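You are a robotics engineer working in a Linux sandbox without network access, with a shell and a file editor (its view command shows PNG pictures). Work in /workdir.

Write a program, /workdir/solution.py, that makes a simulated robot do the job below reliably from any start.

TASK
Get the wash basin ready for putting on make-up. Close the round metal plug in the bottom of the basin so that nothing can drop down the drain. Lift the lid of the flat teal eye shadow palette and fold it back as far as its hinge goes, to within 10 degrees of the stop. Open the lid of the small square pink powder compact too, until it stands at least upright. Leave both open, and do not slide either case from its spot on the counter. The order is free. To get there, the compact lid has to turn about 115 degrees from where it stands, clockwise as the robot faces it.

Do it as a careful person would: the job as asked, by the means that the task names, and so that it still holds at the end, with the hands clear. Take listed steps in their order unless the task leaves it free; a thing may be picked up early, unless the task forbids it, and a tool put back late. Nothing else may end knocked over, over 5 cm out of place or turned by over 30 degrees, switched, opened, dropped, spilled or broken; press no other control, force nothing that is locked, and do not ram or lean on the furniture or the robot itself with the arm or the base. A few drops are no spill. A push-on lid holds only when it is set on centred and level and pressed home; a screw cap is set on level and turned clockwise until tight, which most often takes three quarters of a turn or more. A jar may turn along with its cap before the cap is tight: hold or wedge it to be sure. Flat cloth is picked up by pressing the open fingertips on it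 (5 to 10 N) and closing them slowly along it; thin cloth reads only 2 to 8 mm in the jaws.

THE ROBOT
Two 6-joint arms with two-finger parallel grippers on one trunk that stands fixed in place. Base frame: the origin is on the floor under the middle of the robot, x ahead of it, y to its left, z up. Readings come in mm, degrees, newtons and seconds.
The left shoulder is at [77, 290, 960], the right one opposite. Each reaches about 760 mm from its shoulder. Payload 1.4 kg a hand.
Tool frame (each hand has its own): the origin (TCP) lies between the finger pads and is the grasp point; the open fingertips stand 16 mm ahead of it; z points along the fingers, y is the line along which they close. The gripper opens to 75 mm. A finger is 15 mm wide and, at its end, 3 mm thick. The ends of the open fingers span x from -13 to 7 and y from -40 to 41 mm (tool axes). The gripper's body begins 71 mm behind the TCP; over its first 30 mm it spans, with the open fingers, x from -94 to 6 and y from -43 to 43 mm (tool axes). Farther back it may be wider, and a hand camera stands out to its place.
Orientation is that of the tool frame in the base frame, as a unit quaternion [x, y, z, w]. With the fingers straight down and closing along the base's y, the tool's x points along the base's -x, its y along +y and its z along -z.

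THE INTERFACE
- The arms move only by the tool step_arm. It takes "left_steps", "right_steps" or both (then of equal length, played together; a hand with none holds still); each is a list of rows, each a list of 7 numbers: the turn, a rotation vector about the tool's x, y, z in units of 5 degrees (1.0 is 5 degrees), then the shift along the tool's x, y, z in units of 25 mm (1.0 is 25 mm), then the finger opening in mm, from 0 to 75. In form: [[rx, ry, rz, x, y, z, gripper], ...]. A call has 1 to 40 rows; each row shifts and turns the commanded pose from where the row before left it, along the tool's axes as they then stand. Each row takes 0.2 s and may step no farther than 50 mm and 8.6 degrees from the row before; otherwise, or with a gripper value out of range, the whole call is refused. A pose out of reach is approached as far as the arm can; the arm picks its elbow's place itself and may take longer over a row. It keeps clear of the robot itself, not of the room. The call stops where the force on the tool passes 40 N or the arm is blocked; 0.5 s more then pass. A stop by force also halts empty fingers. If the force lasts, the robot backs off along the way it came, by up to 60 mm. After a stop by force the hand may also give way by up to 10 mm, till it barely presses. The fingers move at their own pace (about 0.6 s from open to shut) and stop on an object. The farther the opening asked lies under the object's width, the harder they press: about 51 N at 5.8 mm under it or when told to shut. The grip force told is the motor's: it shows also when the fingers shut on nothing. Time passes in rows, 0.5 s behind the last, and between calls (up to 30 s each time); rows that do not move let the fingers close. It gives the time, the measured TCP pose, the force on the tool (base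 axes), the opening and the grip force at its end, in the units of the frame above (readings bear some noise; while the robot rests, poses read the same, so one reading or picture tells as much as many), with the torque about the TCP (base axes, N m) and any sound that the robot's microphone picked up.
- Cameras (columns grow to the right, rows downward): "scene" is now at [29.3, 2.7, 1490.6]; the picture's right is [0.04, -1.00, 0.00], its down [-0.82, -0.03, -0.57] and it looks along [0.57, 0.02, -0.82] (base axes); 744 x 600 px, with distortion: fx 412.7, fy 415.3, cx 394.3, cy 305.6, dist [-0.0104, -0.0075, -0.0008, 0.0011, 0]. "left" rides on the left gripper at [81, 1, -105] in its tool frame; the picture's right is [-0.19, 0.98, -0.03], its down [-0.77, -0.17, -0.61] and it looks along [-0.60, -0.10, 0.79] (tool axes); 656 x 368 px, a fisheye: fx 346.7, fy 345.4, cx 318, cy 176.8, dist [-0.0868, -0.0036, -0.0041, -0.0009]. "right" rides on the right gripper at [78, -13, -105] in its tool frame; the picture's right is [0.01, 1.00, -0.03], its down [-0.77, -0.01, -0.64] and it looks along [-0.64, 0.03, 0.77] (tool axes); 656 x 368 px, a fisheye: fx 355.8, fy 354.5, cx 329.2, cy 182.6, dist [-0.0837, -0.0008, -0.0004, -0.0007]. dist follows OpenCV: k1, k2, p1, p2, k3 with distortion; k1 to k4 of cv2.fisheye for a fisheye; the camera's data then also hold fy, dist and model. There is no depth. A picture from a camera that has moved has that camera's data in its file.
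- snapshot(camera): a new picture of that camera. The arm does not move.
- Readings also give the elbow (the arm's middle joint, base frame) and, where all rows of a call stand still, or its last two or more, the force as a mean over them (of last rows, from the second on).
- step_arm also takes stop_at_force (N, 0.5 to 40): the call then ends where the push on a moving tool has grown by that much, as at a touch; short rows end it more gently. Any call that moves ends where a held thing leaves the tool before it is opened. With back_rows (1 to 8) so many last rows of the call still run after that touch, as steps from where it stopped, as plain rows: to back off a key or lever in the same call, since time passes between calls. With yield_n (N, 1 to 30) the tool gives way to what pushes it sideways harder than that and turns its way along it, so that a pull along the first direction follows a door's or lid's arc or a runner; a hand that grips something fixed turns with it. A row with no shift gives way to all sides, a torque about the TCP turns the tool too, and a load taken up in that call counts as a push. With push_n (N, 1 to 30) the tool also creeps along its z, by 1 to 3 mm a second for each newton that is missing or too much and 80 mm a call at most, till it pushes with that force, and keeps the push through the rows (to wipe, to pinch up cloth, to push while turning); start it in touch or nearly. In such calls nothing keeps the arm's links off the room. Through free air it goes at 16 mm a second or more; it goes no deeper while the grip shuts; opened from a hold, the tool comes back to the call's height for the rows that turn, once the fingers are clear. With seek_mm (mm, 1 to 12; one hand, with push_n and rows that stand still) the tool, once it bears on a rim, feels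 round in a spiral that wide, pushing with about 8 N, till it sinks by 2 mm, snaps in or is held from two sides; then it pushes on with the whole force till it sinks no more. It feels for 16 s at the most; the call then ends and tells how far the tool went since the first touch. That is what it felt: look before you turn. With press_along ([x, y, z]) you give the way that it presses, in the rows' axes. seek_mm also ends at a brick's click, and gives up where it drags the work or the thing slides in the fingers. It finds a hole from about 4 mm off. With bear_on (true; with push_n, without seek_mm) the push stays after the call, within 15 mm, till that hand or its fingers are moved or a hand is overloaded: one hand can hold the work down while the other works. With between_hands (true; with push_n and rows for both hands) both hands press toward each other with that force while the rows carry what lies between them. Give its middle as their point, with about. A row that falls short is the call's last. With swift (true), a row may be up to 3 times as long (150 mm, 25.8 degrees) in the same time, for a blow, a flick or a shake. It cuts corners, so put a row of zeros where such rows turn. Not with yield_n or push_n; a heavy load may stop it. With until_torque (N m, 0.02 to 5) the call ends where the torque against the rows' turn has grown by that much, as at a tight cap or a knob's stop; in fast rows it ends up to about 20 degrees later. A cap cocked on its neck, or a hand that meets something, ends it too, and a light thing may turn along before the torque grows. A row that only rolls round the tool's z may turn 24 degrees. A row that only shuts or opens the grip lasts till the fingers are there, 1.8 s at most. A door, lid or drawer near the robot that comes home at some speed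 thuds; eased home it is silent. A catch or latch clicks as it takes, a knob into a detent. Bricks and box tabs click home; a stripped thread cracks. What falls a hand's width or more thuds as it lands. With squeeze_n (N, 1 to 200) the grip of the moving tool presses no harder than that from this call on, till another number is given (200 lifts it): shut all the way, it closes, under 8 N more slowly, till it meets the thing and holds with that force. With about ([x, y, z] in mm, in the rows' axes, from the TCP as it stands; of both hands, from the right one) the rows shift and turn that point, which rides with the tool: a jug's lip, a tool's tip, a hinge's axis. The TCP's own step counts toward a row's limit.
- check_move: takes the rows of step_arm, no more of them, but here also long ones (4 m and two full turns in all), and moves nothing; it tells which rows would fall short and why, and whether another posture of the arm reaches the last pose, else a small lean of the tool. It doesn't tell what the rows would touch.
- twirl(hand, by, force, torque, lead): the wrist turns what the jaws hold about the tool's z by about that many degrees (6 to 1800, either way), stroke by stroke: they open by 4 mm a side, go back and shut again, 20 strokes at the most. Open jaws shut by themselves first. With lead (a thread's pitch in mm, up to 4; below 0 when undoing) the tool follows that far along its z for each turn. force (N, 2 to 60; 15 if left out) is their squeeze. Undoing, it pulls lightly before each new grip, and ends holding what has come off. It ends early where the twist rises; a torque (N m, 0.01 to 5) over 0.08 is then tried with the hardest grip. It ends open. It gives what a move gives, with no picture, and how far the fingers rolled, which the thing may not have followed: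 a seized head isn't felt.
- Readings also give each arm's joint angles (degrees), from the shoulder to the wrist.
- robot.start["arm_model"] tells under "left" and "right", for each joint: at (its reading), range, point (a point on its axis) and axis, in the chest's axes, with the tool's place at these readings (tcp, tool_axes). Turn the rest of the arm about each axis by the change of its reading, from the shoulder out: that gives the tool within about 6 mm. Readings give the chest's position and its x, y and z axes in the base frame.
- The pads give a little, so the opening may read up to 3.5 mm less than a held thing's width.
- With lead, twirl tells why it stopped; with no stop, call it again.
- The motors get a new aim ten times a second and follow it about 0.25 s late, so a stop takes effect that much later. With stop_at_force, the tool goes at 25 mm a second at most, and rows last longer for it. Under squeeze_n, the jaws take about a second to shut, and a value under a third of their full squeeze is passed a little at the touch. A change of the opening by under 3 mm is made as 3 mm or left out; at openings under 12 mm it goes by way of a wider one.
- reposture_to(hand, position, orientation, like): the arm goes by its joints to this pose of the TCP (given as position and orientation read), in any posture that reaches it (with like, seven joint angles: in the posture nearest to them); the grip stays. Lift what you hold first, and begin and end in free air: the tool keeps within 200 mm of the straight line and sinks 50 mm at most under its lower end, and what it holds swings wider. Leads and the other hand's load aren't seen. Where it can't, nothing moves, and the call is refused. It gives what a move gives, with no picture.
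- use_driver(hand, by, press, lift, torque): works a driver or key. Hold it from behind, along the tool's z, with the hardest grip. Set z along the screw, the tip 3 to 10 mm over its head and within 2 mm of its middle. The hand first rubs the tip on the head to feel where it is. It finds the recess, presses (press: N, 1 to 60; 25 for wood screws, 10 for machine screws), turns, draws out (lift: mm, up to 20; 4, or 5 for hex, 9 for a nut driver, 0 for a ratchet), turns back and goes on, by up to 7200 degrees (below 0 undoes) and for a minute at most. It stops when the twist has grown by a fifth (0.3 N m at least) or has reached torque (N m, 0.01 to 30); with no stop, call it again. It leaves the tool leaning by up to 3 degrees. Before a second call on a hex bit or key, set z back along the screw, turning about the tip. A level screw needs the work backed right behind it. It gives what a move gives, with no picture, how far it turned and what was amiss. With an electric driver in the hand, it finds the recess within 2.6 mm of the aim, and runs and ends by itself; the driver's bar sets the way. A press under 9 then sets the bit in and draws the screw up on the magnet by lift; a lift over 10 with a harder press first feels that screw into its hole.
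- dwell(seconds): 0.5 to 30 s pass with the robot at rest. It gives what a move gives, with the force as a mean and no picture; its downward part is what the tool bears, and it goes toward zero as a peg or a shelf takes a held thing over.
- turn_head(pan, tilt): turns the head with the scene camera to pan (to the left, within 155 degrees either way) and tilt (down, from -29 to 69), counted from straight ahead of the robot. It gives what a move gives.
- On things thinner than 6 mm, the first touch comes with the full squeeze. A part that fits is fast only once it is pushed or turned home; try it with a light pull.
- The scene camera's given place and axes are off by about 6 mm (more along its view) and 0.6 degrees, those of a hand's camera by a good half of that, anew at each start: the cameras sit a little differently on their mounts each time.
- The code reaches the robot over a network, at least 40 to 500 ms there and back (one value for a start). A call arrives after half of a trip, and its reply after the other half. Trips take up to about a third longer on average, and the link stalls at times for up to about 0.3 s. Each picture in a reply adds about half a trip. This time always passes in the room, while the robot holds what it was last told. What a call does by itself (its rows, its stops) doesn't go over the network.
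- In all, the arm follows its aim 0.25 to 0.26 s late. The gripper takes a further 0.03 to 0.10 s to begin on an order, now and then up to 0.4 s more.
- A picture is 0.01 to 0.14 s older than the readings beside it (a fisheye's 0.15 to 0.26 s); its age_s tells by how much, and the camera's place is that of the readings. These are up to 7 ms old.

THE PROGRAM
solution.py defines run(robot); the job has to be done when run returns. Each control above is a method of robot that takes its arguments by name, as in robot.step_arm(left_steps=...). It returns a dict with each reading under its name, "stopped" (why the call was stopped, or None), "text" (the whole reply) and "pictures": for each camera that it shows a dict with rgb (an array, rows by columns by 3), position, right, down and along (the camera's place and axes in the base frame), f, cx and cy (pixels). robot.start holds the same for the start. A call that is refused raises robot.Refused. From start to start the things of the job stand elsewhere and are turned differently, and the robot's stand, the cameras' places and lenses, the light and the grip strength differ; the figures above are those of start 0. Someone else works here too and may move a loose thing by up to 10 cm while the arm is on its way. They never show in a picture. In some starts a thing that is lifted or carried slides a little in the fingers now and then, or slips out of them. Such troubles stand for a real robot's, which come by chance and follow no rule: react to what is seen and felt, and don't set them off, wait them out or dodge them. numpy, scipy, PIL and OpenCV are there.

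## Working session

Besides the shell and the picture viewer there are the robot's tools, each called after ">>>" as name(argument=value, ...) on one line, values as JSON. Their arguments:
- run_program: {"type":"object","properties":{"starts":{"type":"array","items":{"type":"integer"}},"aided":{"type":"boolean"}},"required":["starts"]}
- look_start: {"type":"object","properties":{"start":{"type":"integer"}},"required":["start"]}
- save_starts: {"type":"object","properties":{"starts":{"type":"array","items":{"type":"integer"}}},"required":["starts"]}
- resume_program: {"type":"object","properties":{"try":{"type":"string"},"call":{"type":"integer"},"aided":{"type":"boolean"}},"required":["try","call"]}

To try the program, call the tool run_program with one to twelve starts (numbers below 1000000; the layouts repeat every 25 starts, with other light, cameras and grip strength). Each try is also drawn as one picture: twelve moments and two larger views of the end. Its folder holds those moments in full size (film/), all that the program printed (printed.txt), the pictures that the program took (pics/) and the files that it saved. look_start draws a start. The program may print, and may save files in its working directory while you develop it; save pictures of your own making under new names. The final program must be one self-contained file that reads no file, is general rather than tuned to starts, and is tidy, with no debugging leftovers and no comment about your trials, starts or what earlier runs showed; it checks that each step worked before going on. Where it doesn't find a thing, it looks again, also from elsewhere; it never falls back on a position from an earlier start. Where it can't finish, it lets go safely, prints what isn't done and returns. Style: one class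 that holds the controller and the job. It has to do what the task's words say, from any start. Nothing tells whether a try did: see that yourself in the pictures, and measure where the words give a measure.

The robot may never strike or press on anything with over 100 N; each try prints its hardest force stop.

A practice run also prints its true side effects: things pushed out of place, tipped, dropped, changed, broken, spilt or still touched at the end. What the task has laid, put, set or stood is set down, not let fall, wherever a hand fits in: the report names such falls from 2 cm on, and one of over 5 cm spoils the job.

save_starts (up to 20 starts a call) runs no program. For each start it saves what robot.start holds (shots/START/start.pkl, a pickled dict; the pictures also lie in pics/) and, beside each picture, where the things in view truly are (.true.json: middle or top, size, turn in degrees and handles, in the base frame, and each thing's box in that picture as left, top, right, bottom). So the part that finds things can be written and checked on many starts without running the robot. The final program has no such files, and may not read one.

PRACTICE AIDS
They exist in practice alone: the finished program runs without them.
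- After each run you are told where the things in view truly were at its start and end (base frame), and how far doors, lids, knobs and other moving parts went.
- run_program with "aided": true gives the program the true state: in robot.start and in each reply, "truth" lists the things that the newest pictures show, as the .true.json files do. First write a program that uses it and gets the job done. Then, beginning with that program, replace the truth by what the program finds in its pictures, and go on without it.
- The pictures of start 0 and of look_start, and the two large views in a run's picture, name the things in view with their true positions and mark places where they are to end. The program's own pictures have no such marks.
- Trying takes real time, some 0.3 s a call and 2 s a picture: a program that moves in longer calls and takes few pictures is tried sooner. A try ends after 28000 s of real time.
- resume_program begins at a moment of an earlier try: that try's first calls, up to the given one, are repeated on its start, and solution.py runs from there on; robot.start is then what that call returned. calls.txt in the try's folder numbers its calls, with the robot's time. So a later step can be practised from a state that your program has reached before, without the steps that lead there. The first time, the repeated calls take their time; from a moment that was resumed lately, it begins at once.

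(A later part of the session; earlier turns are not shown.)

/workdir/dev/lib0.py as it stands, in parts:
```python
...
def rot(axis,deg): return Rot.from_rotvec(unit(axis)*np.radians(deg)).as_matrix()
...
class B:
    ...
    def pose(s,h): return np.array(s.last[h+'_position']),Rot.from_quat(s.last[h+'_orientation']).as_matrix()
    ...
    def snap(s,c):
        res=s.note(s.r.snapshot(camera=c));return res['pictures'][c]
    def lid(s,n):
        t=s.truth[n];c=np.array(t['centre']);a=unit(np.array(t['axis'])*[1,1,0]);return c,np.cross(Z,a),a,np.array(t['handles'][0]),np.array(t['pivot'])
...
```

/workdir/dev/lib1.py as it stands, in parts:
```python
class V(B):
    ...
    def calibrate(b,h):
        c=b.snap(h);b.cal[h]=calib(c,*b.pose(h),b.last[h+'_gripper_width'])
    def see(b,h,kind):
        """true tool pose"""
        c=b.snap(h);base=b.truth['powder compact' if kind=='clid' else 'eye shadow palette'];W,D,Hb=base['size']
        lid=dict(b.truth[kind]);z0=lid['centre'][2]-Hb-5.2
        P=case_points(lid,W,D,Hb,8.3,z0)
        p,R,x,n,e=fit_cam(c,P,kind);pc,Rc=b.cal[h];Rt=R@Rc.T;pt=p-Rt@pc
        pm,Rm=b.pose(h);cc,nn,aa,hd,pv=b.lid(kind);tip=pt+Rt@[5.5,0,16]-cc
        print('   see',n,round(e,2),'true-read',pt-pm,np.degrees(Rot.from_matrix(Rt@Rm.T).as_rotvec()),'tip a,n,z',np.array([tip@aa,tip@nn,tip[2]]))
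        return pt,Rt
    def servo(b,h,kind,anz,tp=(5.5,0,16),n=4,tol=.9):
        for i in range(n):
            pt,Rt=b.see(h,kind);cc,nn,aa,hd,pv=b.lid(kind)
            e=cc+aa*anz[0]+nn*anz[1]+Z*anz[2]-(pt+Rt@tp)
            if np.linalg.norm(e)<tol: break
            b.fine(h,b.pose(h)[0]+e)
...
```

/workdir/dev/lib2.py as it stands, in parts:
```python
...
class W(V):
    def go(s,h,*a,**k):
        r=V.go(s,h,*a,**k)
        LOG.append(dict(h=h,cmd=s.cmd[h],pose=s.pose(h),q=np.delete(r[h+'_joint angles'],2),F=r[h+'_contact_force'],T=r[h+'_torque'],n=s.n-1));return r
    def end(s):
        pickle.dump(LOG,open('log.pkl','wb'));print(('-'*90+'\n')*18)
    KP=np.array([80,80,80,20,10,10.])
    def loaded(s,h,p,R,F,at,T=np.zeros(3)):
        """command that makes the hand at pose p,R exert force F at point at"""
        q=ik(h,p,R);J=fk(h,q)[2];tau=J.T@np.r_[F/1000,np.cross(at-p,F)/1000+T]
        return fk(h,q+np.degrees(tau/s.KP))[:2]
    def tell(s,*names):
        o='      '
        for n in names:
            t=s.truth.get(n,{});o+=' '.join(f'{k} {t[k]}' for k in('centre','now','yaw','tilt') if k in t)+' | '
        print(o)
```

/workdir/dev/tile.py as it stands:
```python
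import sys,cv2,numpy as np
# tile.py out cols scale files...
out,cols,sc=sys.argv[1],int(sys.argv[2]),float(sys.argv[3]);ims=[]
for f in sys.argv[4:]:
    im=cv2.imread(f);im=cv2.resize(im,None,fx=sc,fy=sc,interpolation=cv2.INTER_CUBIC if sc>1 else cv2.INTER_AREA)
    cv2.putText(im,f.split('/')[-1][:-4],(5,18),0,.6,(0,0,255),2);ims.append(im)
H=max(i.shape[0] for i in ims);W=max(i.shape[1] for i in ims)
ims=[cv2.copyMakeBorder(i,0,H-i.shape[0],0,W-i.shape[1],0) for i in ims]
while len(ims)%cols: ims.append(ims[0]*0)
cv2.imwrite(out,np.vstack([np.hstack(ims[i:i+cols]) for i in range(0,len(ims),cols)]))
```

View /workdir/dev/t.png

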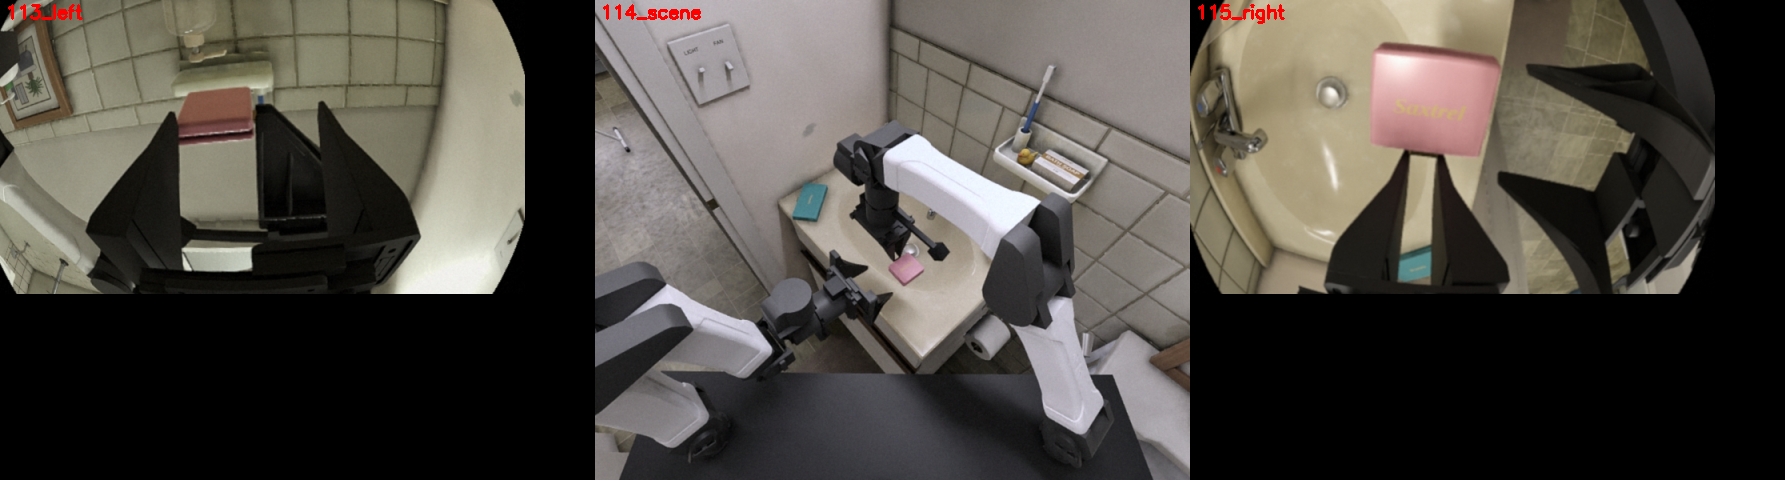

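```bash
cd /workdir/dev; sed -i 's/KP=np.array(\[80,80,80,20/KP=np.array([80,80,80,10/' lib2.py
sed -i "s/z0=lid\['centre'\]\[2\]-Hb-5.2/k=W\/(60 if kind=='clid' else 130);z0=lid['centre'][2]-15.4*k/; s/P=case_points(lid,W,D,Hb,8.3,z0)/P=case_points(lid,W,k*(55 if kind=='clid' else 70),11*k,8*k,z0)/" lib1.py
cat > e8.py <<'E'
def run(robot):
    b=W(robot);h='left'
    b.calibrate(h);b.snap('right')
    c,n,a,hd,pv=b.lid('clid')
    b.go(h,b.cmd[h][0]-Z*12-n*12,mm=10)
    b.see(h,'clid');b.snap('right')
    b.servo(h,'clid',[-38,0,-24],n=2);b.snap('right')
    b.servo(h,'clid',[-20,0,-25],n=3);b.snap('right')
    b.go(h,g=0);b.go(h);b.snap(h);b.snap('right');b.tell('clid','powder compact')
    h='right';p0,R0=b.pose(h);pv=p0+R0@[6+51,0,16]
    for ang in(3,6,9,12,16,20,25,30):
        E=rot(a,ang);b.go(h,pv+E@(p0-pv),E@R0,mm=3,deg=1.5,tag=f'{ang}');print(b.last['left_contact_force'],b.last['left_torque'],b.last['left_joint angles']);b.snap('left');b.tell('clid','powder compact')
    b.end()
E
./mk e8
```

```text
(no output)
```

>>> resume_program(try="013_start20", call=101, aided=true)

```text
start 20: the program ran to its end; ended at 115 s after 47 calls; force stops 0; side effects: compact was pushed out of place; compact is still touched; compact/lid is still touched; picture: runs/014_start20/film.png
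truly, at the start (base frame, mm): basin stopper middle [558.0, -75.0, 695.0], slid to 14.0 (shut 0.0, open 14.0); compact lid middle [651.0, 222.0, 808.0], turned to -0.0 degrees (shut 0.0, open 115.0); compact lid middle [282.0, -99.0, 806.0], turned to -0.0 degrees (shut 0.0, open 115.0); bath soap box middle [509.0, -349.0, 1049.0], turned -138.0 degrees; soap pump middle [473.0, -282.0, 967.0], slid to -0.0 (shut 0.0, open 12.0); soap bottle middle [467.0, -286.0, 869.0], turned -173.0 degrees; small rubber duck middle [551.0, -296.0, 1053.0], turned -168.0 degrees; sprayer trigger middle [232.0, -472.0, 679.0], turned to -0.0 degrees (shut 0.0, open 9.0); framed picture middle [111.0, -728.0, 915.0], turned -138.0 degrees; bidet sprayer middle [263.0, -492.0, 659.0], turned 132.0 degrees; body lotion bottle middle [68.0, -667.0, 834.0], turned -150.0 degrees; flush lever middle [108.0, -474.0, 679.0], turned to -0.0 degrees (shut 0.0, open 32.0); tip-out tray middle [452.0, 101.0, 659.0], turned to -0.0 degrees (shut 0.0, open 40.0); eye shadow palette middle [651.0, 222.0, 798.0], turned 173.0 degrees; powder compact middle [282.0, -100.0, 797.0], turned 129.0 degrees; toothbrush middle [599.0, -296.0, 1124.0], turned -48.0 degrees
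truly, at the end (base frame, mm): basin stopper middle [558.0, -75.0, 695.0], slid to 14.0 (shut 0.0, open 14.0); compact lid middle [651.0, 222.0, 808.0], turned to -0.0 degrees (shut 0.0, open 115.0); compact lid middle [341.0, -47.0, 950.0], turned to -0.0 degrees (shut 0.0, open 115.0); powder compact middle [341.0, -47.0, 941.0], turned 128.0 degrees; soap pump middle [473.0, -282.0, 967.0], slid to -0.0 (shut 0.0, open 12.0); soap bottle middle [467.0, -286.0, 869.0], turned -173.0 degrees; small rubber duck middle [551.0, -296.0, 1053.0], turned -168.0 degrees; tip-out tray middle [452.0, 101.0, 659.0], turned to -0.0 degrees (shut 0.0, open 40.0); cold basin tap middle [599.0, -245.0, 841.0], turned to 0.0 degrees (shut 0.0, open 120.0); bath soap box middle [509.0, -349.0, 1049.0], turned -138.0 degrees; drain lift rod middle [651.0, -220.0, 864.0], slid to -0.0 (shut 0.0, open 20.0); toothbrush middle [599.0, -296.0, 1124.0], turned -48.0 degrees; hot basin tap middle [681.0, -171.0, 841.0], turned to 0.0 degrees (shut 0.0, open 120.0); eye shadow palette middle [651.0, 222.0, 798.0], turned 173.0 degrees
truly, parts that move: basin stopper slides from 0 (shut) to 14 (open) mm: 14 at the start, 14 to 14 on the way, 14 at the end; compact lid turns from 0 (shut) to 115 (open) degrees: -0 at the start, -0 to -0 on the way, -0 at the end; compact lid turns from 0 (shut) to 115 (open) degrees: -0 at the start, -0 to -0 on the way, 0 at the end; soap pump slides from 0 (shut) to 12 (open) mm: -0 at the start, -0 to -0 on the way, -0 at the end; sprayer trigger turns from 0 (shut) to 9 (open) degrees: -0 at the start, -0 to -0 on the way, -0 at the end; flush lever turns from 0 (shut) to 32 (open) degrees: -0 at the start, -0 to -0 on the way, -0 at the end; tip-out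 tray turns from 0 (shut) to 40 (open) degrees: -0 at the start, -0 to -0 on the way, -0 at the end; cold basin tap turns from 0 (shut) to 120 (open) degrees: 0 at the start, 0 to 0 on the way, 0 at the end
ntre [343.0, -47.0, 959.0] now -0.0 | centre [344.0, -47.0, 950.0] yaw 129.0 tilt 3 | 
44 25 t 112.6 p [365.3 -41.1 971.1] err [  4.2  -0.2 -10.3] [-0.9  0.9 -0.4] F [5.0, 2.8, -0.6] g 14.0 None
[0.6, 0.1, -2.5] [-0.05, -0.1, -0.06] [53.6, 5.6, 0.0, 155.5, -69.1, 93.9, 2.3]
      centre [342.0, -49.0, 961.0] now -0.0 | centre [342.0, -50.0, 952.0] yaw 128.0 tilt 3 | 
46 30 t 114.8 p [361.8 -43.3 984.3] err [ 3.4 -0.2 -0.9] [-0.3  0.2 -0.2] F [0.4, -0.5, 0.1] g 13.6 stopped in row 4 (right hand): the held thing left the tool; the commanded pose is now the measured one
   TEXT stopped in row 4 (right hand): the held thing left the tool; the commanded pose is now the measured one
[-0.1, -0.2, 0.3] [-0.03, 0.0, -0.01] [53.7, 5.6, 0.0, 155.5, -66.9, 94.0, 2.3]
      centre [341.0, -47.0, 950.0] now -0.0 | centre [341.0, -47.0, 941.0] yaw 128.0 tilt 1 | 
------------------------------------------------------------------------------------------
------------------------------------------------------------------------------------------
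------------------------------------------------------------------------------------------
------------------------------------------------------------------------------------------
------------------------------------------------------------------------------------------
------------------------------------------------------------------------------------------
------------------------------------------------------------------------------------------
------------------------------------------------------------------------------------------
------------------------------------------------------------------------------------------
------------------------------------------------------------------------------------------
------------------------------------------------------------------------------------------
------------------------------------------------------------------------------------------
------------------------------------------------------------------------------------------
------------------------------------------------------------------------------------------
------------------------------------------------------------------------------------------
------------------------------------------------------------------------------------------
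------------------------------------------------------------------------------------------
------------------------------------------------------------------------------------------
```

```bash
cd /workdir; R=$(ls -d runs/* | tail -1); echo $R; grep -v '^-*$' $R/printed.txt | tail -34 | sed 's/err.*F \[/F [/'| cut -c1-200; tail -1 $R/calls.txt; python3 dev/tile.py dev/t.png 3 0.9 $(ls $R/pics/*right.png | tail -1) $(ls $R/pics/*left.png | tail -9 | sed -n '1p;9p')
```

```text
runs/014_start20
   see 89 0.21 true-read [  3.9  14.2 -15.8] [ 5.4  0.2 -1. ] tip a,n,z [-38.8  -0.5 -24.1]
18  t 92.7 p [318.3 -30.5 944.1] F [-1.7, 0.4, -3.9] g 74.9 None
   see 83 0.22 true-read [  4.1  12.2 -16.3] [ 4.9  0.2 -1.1] tip a,n,z [-17.   -1.2 -26.1]
22  t 95.7 p [316.6 -26.7 944.3] F [1.1, -2.8, -2.6] g 74.9 None
   see 91 0.24 true-read [  3.5  12.  -16.2] [ 5.   0.4 -1.2] tip a,n,z [-21.3  -0.7 -25.8]
26  t 98.7 p [317.5 -26.5 945.2] F [-1.0, 0.8, -2.4] g 74.9 None
28  t 100.5 p [317.3 -26.9 945.4] F [-0.6, -0.2, 0.0] g 50.0 None
29  t 101.4 p [317.3 -26.9 945.4] F [-0.4, 0.4, 0.2] g 50.0 None
      centre [343.0, -43.0, 946.0] now -0.0 | centre [343.0, -43.0, 938.0] yaw 129.0 tilt 1 | 
32 3 t 103.5 p [370.7 -32.5 954.4] F [5.1, 4.7, 1.9] g 14.3 None
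[0.1, -0.1, 0.0] [-0.11, -0.04, 0.01] [53.5, 5.6, 0.0, 155.8, -66.2, 94.7, 2.3]
      centre [343.0, -43.0, 945.0] now -0.0 | centre [343.0, -43.0, 936.0] yaw 129.0 tilt 1 | 
34 6 t 105.0 p [370.8 -33.  955.7] F [6.0, 5.3, 1.3] g 14.3 None
[-1.2, 0.6, 0.3] [0.03, -0.02, 0.04] [53.5, 5.6, 0.0, 155.8, -66.5, 94.7, 2.3]
      centre [343.0, -43.0, 947.0] now -0.0 | centre [343.0, -43.0, 938.0] yaw 129.0 tilt 1 | 
36 9 t 106.4 p [370.6 -33.6 957.6] F [4.5, 5.0, 1.1] g 14.3 None
[0.0, 1.0, -2.9] [-0.1, -0.06, -0.01] [53.5, 5.6, 0.0, 155.8, -67.0, 94.7, 2.3]
      centre [344.0, -43.0, 949.0] now -0.0 | centre [344.0, -44.0, 940.0] yaw 129.0 tilt 1 | 
38 12 t 107.7 p [370.1 -34.4 959.9] F [5.6, 4.2, 0.9] g 14.3 None
[-1.1, 0.6, -1.8] [-0.08, -0.07, 0.01] [53.5, 5.6, 0.0, 155.8, -67.6, 94.6, 2.3]
      centre [344.0, -44.0, 952.0] now -0.0 | centre [344.0, -44.0, 943.0] yaw 129.0 tilt 2 | 
40 16 t 109.2 p [369.5 -35.8 962.4] F [4.9, 3.7, -0.1] g 14.3 None
[-1.0, 0.1, -3.1] [-0.06, -0.07, -0.01] [53.5, 5.6, 0.0, 155.8, -68.3, 94.4, 2.3]
      centre [344.0, -45.0, 955.0] now -0.0 | centre [344.0, -46.0, 946.0] yaw 129.0 tilt 2 | 
42 20 t 110.9 p [368.6 -37.5 965.6] F [5.6, 3.2, -0.5] g 14.3 None
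[-0.9, 0.2, -1.3] [-0.06, -0.11, 0.04] [53.5, 5.6, 0.0, 155.6, -68.8, 94.2, 2.3]
      centre [343.0, -47.0, 959.0] now -0.0 | centre [344.0, -47.0, 950.0] yaw 129.0 tilt 3 | 
44 25 t 112.6 p [365.3 -41.1 971.1] F [5.0, 2.8, -0.6] g 14.0 None
[0.6, 0.1, -2.5] [-0.05, -0.1, -0.06] [53.6, 5.6, 0.0, 155.5, -69.1, 93.9, 2.3]
      centre [342.0, -49.0, 961.0] now -0.0 | centre [342.0, -50.0, 952.0] yaw 128.0 tilt 3 | 
46 30 t 114.8 p [361.8 -43.3 984.3] F [0.4, -0.5, 0.1] g 13.6 stopped in row 4 (right hand): the held thing left the tool; the commanded pose is now the measured one
   TEXT stopped in row 4 (right hand): the held thing left the tool; the commanded pose is now the measured one
[-0.1, -0.2, 0.3] [-0.03, 0.0, -0.01] [53.7, 5.6, 0.0, 155.5, -66.9, 94.0, 2.3]
      centre [341.0, -47.0, 950.0] now -0.0 | centre [341.0, -47.0, 941.0] yaw 128.0 tilt 1 | 
148 115.0 s snapshot
```

View /workdir/dev/t.png

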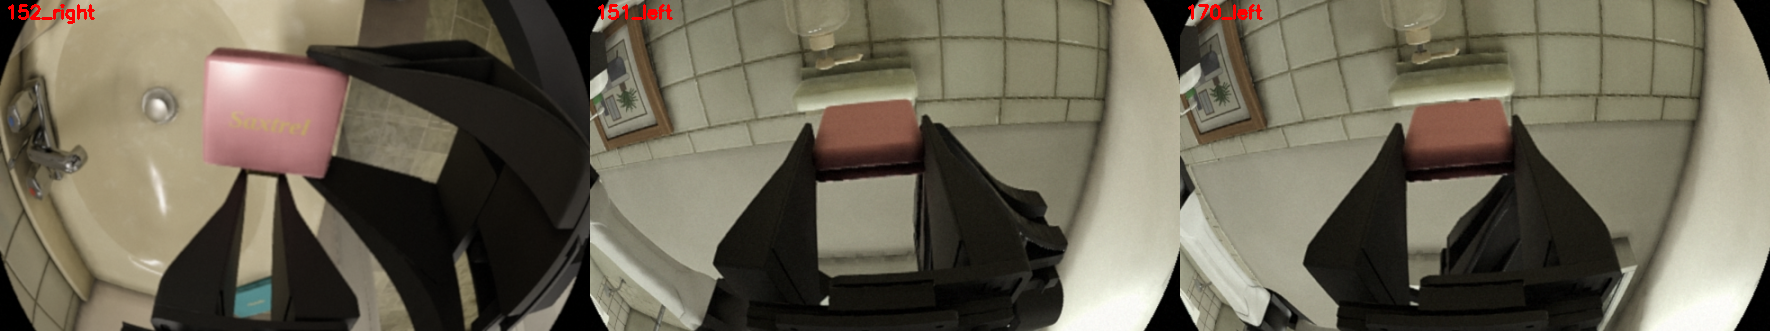

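```bash
cd /workdir && ls . dev runs && wc -l dev/*.py && cat dev/mk
```

```text
.:
dev
pics
runs
shots
solution.py
start0

dev:
a1.py
a2.py
c.png
cam.py
crop.py
e1.py
e2.py
e3.py
e4.py
e5.py
e6.py
e7.py
e8.py
kin.py
lay.png
lay.py
lib0.py
lib1.py
lib2.py
m0.png
m1.png
m2.png
m3.png
mk
mont.py
o1.py
o2.py
o3.py
o4.py
summ.py
t.png
t2.png
tile.py
vis0.py

runs:
002_start1
004_start0
005_start0
006_start0
007_start0
008_start0
009_start20
010_start20
011_start20
012_start20
013_start20
014_start20
   17 dev/a1.py
    7 dev/a2.py
   21 dev/cam.py
   18 dev/crop.py
   29 dev/e1.py
   19 dev/e2.py
   33 dev/e3.py
   28 dev/e4.py
   19 dev/e5.py
   16 dev/e6.py
   11 dev/e7.py
   13 dev/e8.py
   26 dev/kin.py
   29 dev/lay.py
   62 dev/lib0.py
   23 dev/lib1.py
   42 dev/lib2.py
    9 dev/mont.py
   13 dev/o1.py
   11 dev/o2.py
   14 dev/o3.py
   14 dev/o4.py
   18 dev/summ.py
   10 dev/tile.py
   78 dev/vis0.py
  580 total
#!/bin/sh
cd /workdir; cat dev/lib0.py dev/vis0.py dev/lib1.py dev/lib2.py dev/$1.py > solution.py
```

```bash
cd /workdir && cat dev/lib0.py dev/vis0.py dev/lib1.py dev/lib2.py
```

```text
import numpy as np, cv2, pickle
from scipy.spatial.transform import Rotation as Rot
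np.set_printoptions(precision=1,suppress=True,linewidth=200)
def unit(v): v=np.asarray(v,float); return v/np.linalg.norm(v)
def rot(axis,deg): return Rot.from_rotvec(unit(axis)*np.radians(deg)).as_matrix()
Z=np.array([0,0,1.])
def frame(z,x):
    z=unit(z);x=np.asarray(x,float);x=unit(x-z*(x@z));return np.column_stack([x,np.cross(z,x),z])
class B:
    def __init__(s,robot):
        s.r=robot;s.last=robot.start;s.truth={}
        s.cmd={h:s.pose(h) for h in('left','right')}
        s.grip={h:s.last[h+'_gripper_width'] for h in('left','right')}
        s.grip={h:min(75,max(0,g)) for h,g in s.grip.items()}
        s.n=0
        s.note(robot.start)
    def note(s,res):
        s.last={**s.last,**res};s.n+=1
        for t in res.get('truth',[]) or []:
            n=t['name']
            if n=='compact lid':
                n='plid' if np.linalg.norm(np.subtract(t['handles'][0],t['pivot']))>65 else 'clid'
            s.truth[n]=dict(t,n=s.n)
        return res
    def pose(s,h): return np.array(s.last[h+'_position']),Rot.from_quat(s.last[h+'_orientation']).as_matrix()
    def rows(s,h,way,g,mm=30,deg=7):
        p,R=s.cmd[h];out=[]
        for p1,R1 in way:
            rv=Rot.from_matrix(R.T@R1).as_rotvec()
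            n=max(1,int(np.ceil(max(np.linalg.norm(p1-p)/mm,np.degrees(np.linalg.norm(rv))/deg))))
            d=(p1-p)/n
            for i in range(n):
                out.append([*(np.degrees(rv)/n/5),*(R.T@d/25),g]);R=R@Rot.from_rotvec(rv/n).as_matrix()
            p=p1
        s.cmd[h]=(p,R);return [[float(x) for x in r] for r in out]
    def go(s,h,p=None,R=None,g=None,mm=30,deg=7,way=None,tag='',**k):
        if g is not None: s.grip[h]=g
        if way is None: way=[(s.cmd[h][0] if p is None else np.array(p,float),s.cmd[h][1] if R is None else R)]
        rows=s.rows(h,way,s.grip[h],mm,deg)
        for i in range(0,len(rows),40):
            res=s.note(s.r.step_arm(**{h+'_steps':rows[i:i+40]},**k))
            if res['stopped']: break
        if not getattr(s,'quiet',False): s.show(h,tag,res)
        if res['stopped']: s.cmd[h]=s.pose(h)
        return res
    def show(s,h,tag,res):
        p,R=s.pose(h)
        print(s.n-1,tag,'t',res['time_s'],'p',p,'err',p-s.cmd[h][0],np.degrees(Rot.from_matrix(R@s.cmd[h][1].T).as_rotvec()),'F',res[h+'_contact_force'],'g',res[h+'_gripper_width'],res['stopped'])
    def snap(s,c):
        res=s.note(s.r.snapshot(camera=c));return res['pictures'][c]
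    def lid(s,n):
        t=s.truth[n];c=np.array(t['centre']);a=unit(np.array(t['axis'])*[1,1,0]);return c,np.cross(Z,a),a,np.array(t['handles'][0]),np.array(t['pivot'])
    def tell(s,*names):
        for n in names:
            t=s.truth.get(n)
            if t: print('     ',n,{k:t[k] for k in('n','centre','pivot','axis','now','yaw','tilt') if k in t})
    def fine(b,h,p,n=3):
        for i in range(n):
            e=p-b.pose(h)[0]
            b.quiet=i<n-1
            b.go(h,b.cmd[h][0]+e*(1 if i else .8),mm=4)
        b.quiet=False
from scipy.optimize import least_squares
from scipy.ndimage import map_coordinates
def camR(c):
    M=np.column_stack([c['right'],c['down'],c['along']]);u,_,v=np.linalg.svd(M);return u@v
def projc(c,X):
    d=c['dist']
    if c['model']=='fisheye':
        r=np.hypot(X[...,0],X[...,1])+1e-9;th=np.arctan2(r,X[...,2]);t2=th*th
        s=th*(1+t2*(d[0]+t2*(d[1]+t2*(d[2]+t2*d[3]))))/r;x,y=X[...,0]*s,X[...,1]*s
    else:
        a,b=X[...,0]/X[...,2],X[...,1]/X[...,2];r2=a*a+b*b;k=1+r2*(d[0]+r2*(d[1]+r2*d[4]))
        x=a*k+2*d[2]*a*b+d[3]*(r2+2*a*a);y=b*k+d[2]*(r2+2*b*b)+2*d[3]*a*b
    return np.stack([c['f']*x+c['cx'],c['fy']*y+c['cy']],-1)
def sample(im,uv):
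    uv=uv.astype(np.float32);return cv2.remap(im,uv[...,0],uv[...,1],cv2.INTER_LINEAR,borderMode=cv2.BORDER_REPLICATE)
TIP=np.array([5.5,38.7,16.])
def find_tip(c,guess):
    g=cv2.GaussianBlur(c['rgb'].astype(np.float32).max(2),(0,0),.6);S=4
    x0,y0=guess-22
    xs,ys=np.meshgrid(x0+np.arange(44*S)/S,y0+np.arange(56*S)/S)
    w=sample(g,np.stack([xs,ys],-1));lo=np.percentile(w,4);hi=np.median(w[:25*S])
    for it in range(2):
        n,lab,st,_=cv2.connectedComponentsWithStats((w<(lo+hi)/2).astype(np.uint8))
        m=lab==1+np.argmax(st[1:,4]);top=np.nonzero(m.sum(1)>=2*S)[0][0]
        col=np.nonzero(m[top:top+3*S])[1].mean()
        hi=np.median(w[max(0,top-5*S):max(1,top-2*S),max(0,int(col)-4*S):int(col)+4*S])
    return np.array([x0+col/S,y0+top/S])
def calib(c,p,R,g):
    Rc=R.T@camR(c);pc=R.T@(c['position']-p)
    T=np.array([[TIP[0],-(g/2+1.2),TIP[2]],[TIP[0],g/2+1.2,TIP[2]]])
    uv=np.array([find_tip(c,q) for q in projc(c,(T-pc)@Rc)])
    f=lambda x:np.r_[(projc(c,(T-pc-x[:3])@Rot.from_rotvec(x[3:]).as_matrix()@Rc)-uv).ravel()/.4,x[:3]/2.5,x[3:]/.005]
    r=least_squares(f,np.zeros(6),x_scale=[1,1,1,.003,.003,.003]);x=r.x
    print('calib',x[:3],np.degrees(x[3:]),r.fun[:4])
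    return pc+x[:3],Rot.from_rotvec(x[3:]).as_matrix()@Rc
def rbox(lo,hi,r):
    a=np.radians([0,30,60,90]);d=np.array([[np.cos(e)*np.cos(t),np.cos(e)*np.sin(t),np.sin(e)] for e in a[:3] for t in a]+[[0,0,1]])
    c=(np.array(lo)+hi)/2;h=(np.array(hi)-lo)/2-r
    return np.vstack([c+(h+r*d)*[i,j,k] for i in(-1,1) for j in(-1,1) for k in(-1,1)])
def chroma(rgb,kind):
    f=cv2.GaussianBlur(rgb.astype(np.float32),(0,0),.7);L=np.log(f+12)
    return L[...,0]+L[...,2]-2*L[...,1] if kind=='clid' else (L[...,1]+L[...,2])/2-L[...,0]
def rim(X,n=120):
    z=unit(X.mean(0));F=frame(z,[1,0,0]);Y=X@F;q=(Y[:,:2]/Y[:,2:]*1000).astype(np.float32)
    idx=cv2.convexHull(q,returnPoints=False)[:,0];idx=np.r_[idx,idx[0]]
    s=np.r_[0,np.cumsum(np.linalg.norm(np.diff(q[idx],axis=0),axis=1))];t=np.linspace(0,s[-1],n,endpoint=False)
    k=np.searchsorted(s,t,'right')-1;w=((t-s[k])/(s[k+1]-s[k]))[:,None]
    return idx[k],idx[k+1],w
def fit_cam(c,P,kind,dbg=None):
    """true camera pose from the known case points P"""
    p0,R0=np.array(c['position']),camR(c);ch=chroma(c['rgb'],kind);rgb=c['rgb'].astype(np.float32)
    cen=P.mean(0)
    def cam(x):
        E=Rot.from_rotvec(x[3:]).as_matrix();return cen+E@(p0-cen)+x[:3],E@R0
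    x=np.zeros(6)
    for reach in(36,20,10,5,4):
        p,R=cam(x);X=(P-p)@R;i,j,w=rim(X);Q=P[i]*(1-w)+P[j]*w
        uv=projc(c,(Q-p)@R);tg=projc(c,(Q+(P[j]-P[i])*.01-p)@R)-uv;tg/=np.linalg.norm(tg,axis=1)[:,None]
        nr=np.c_[tg[:,1],-tg[:,0]];nr*=np.sign(((uv-uv.mean(0))*nr).sum(1))[:,None]
        t=np.arange(-reach-4,reach+4.1,.5);pts=uv[:,None]+nr[:,None]*t[:,None]
        pr=sample(ch,pts);col=sample(rgb,pts)
        sc=np.cumsum(np.clip((pr-.15)/.1,-1,1),1);k=np.argmax(sc,1)
        ok=(k>=8)&(k<len(t)-9);e=np.zeros(len(uv))
        for m in np.nonzero(ok)[0]:
            kk=k[m];a=pr[m,kk-6:kk-3].mean();b=pr[m,kk+5:kk+8].mean();q=pts[m,kk]
            if col[m,kk+5:kk+8].max()<.45*col[m,kk-6:kk-3].max() or a-b<.2 or q.min()<3 or q[0]>rgb.shape[1]-4 or q[1]>rgb.shape[0]-4: ok[m]=False;continue
            e[m]=t[kk-4]-.25+.5*np.clip((pr[m,kk-4:kk+6]-b)/(a-b),0,1).sum()
        tgt=(uv+nr*e[:,None])[ok];Qo=Q[ok];no=nr[ok]
        def f(x):
            p,R=cam(x);r=((projc(c,(Qo-p)@R)-tgt)*no).sum(1)/max(.7,reach/8)
            return np.r_[np.sign(r)*np.sqrt(np.log1p(r*r)),x[:3]/8,x[3:]/.06]
        r=least_squares(f,x,x_scale=[1,1,1,.01,.01,.01]);x=r.x
    if dbg is not None:
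        p,R=cam(x);dbg.append((tgt,projc(c,(Q-p)@R)))
    return (*cam(x),x,ok.sum(),np.median(np.abs(r.fun[:-6]))*.7)
def case_points(lid,W,D,Hb,Hl,z0):
    c=np.array(lid['centre']);a=unit(np.array(lid['axis'])*[1,1,0]);n=np.cross(Z,a);F=np.column_stack([a,n,Z])
    return rbox([-W/2,-D/2,0],[W/2,D/2,Hb+Hl],2.5)@F.T+[c[0],c[1],z0]
class V(B):
    cal={}
    def calibrate(b,h):
        c=b.snap(h);b.cal[h]=calib(c,*b.pose(h),b.last[h+'_gripper_width'])
    def see(b,h,kind):
        """true tool pose"""
        c=b.snap(h);base=b.truth['powder compact' if kind=='clid' else 'eye shadow palette'];W,D,Hb=base['size']
        lid=dict(b.truth[kind]);k=W/(60 if kind=='clid' else 130);z0=lid['centre'][2]-15.4*k
        P=case_points(lid,W,k*(55 if kind=='clid' else 70),11*k,8*k,z0)
        p,R,x,n,e=fit_cam(c,P,kind);pc,Rc=b.cal[h];Rt=R@Rc.T;pt=p-Rt@pc
        pm,Rm=b.pose(h);cc,nn,aa,hd,pv=b.lid(kind);tip=pt+Rt@[5.5,0,16]-cc
        print('   see',n,round(e,2),'true-read',pt-pm,np.degrees(Rot.from_matrix(Rt@Rm.T).as_rotvec()),'tip a,n,z',np.array([tip@aa,tip@nn,tip[2]]))
        return pt,Rt
    def servo(b,h,kind,anz,tp=(5.5,0,16),n=4,tol=.9):
        for i in range(n):
            pt,Rt=b.see(h,kind);cc,nn,aa,hd,pv=b.lid(kind)
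            e=cc+aa*anz[0]+nn*anz[1]+Z*anz[2]-(pt+Rt@tp)
            if np.linalg.norm(e)<tol: break
            b.fine(h,b.pose(h)[0]+e)
    def show(s,h,tag,res):
        B.show(s,h,tag,res)
        for l in res['text'].split('\n'):
            if not l.startswith(('left_','right_','time_s','chest','head')) and 'allow a turn' not in l: print('   TEXT',l)
SG={'left':-1,'right':1}
LIM=np.array([[-148,173],[-88,118],[2,175],[-88,88],[2,178],[-118,118]],float)
def rz(a): c,s=np.cos(a),np.sin(a);return np.array([[c,-s,0],[s,c,0],[0,0,1]])
def ry(a): c,s=np.cos(a),np.sin(a);return np.array([[c,0,s],[0,1,0],[-s,0,c]])
def rx(a): c,s=np.cos(a),np.sin(a);return np.array([[1,0,0],[0,c,-s],[0,s,c]])
T0=np.array([[0,0,1],[0,1,0],[-1,0,0.]])
def fk(h,q):
    s=SG[h];q=np.radians(q);P=[];A=[]
    p=np.array([60,-300*s,960.]);P.append(p);A.append(Z*s);R=rz(s*q[0])
    p=p+R@[20,0,0];P.append(p);A.append(R[:,1]);R=R@ry(q[1])
    p=p+R@[0,0,264];P.append(p);A.append(R[:,1]);R=R@ry(q[2]-np.pi/2)
    p=p+R@[245,0,60];P.append(p);A.append(R[:,1]);R=R@ry(q[3])
    p=p+R@[74,0,0];P.append(p);A.append(-s*R[:,2]);R=R@rz(-s*(q[4]-np.pi/2))
    P.append(p);A.append(s*R[:,0]);R=R@rx(s*q[5])
    p=p+R@[166.3,0,-44];P=np.array(P);A=np.array(A)
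    return p,R@T0,np.vstack([np.cross(A,p-P).T,A.T]),P
def ik(h,p,R):
    s=SG[h];H=R@T0.T;W=p-H@[166.3,0,-44]-[60,-300*s,960.]
    yaw=np.arctan2(W[1],W[0]);L=rz(yaw).T@H;z=L[:,0]
    pitch=np.arctan2(-z[2],z[0]);wy=np.arcsin(z[1]);M=(ry(pitch)@rz(wy)).T@L;roll=np.arctan2(M[2,1],M[1,1])
    r=np.hypot(W[0],W[1])-20-74*np.cos(pitch);u=W[2]+74*np.sin(pitch)
    l2=np.hypot(245,60);d=np.hypot(r,u);cb=(d*d-264**2-l2*l2)/(2*264*l2)
    bend=np.arccos(cb) if abs(cb)<=1 else np.nan
    q2=np.arctan2(r,u)-np.arctan2(l2*np.sin(bend),264+l2*np.cos(bend));q3=bend+np.arctan2(60,245)
    return np.degrees([s*yaw,q2,q3,pitch-q2-q3+np.pi/2,np.pi/2-s*wy,s*roll])
LOG=[]
class W(V):
    def go(s,h,*a,**k):
        r=V.go(s,h,*a,**k)
        LOG.append(dict(h=h,cmd=s.cmd[h],pose=s.pose(h),q=np.delete(r[h+'_joint angles'],2),F=r[h+'_contact_force'],T=r[h+'_torque'],n=s.n-1));return r
    def end(s):
        pickle.dump(LOG,open('log.pkl','wb'));print(('-'*90+'\n')*18)
    KP=np.array([80,80,80,10,10,10.])
    def loaded(s,h,p,R,F,at,T=np.zeros(3)):
        """command that makes the hand at pose p,R exert force F at point at"""
        q=ik(h,p,R);J=fk(h,q)[2];tau=J.T@np.r_[F/1000,np.cross(at-p,F)/1000+T]
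        return fk(h,q+np.degrees(tau/s.KP))[:2]
    def tell(s,*names):
        o='      '
        for n in names:
            t=s.truth.get(n,{});o+=' '.join(f'{k} {t[k]}' for k in('centre','now','yaw','tilt') if k in t)+' | '
        print(o)
```

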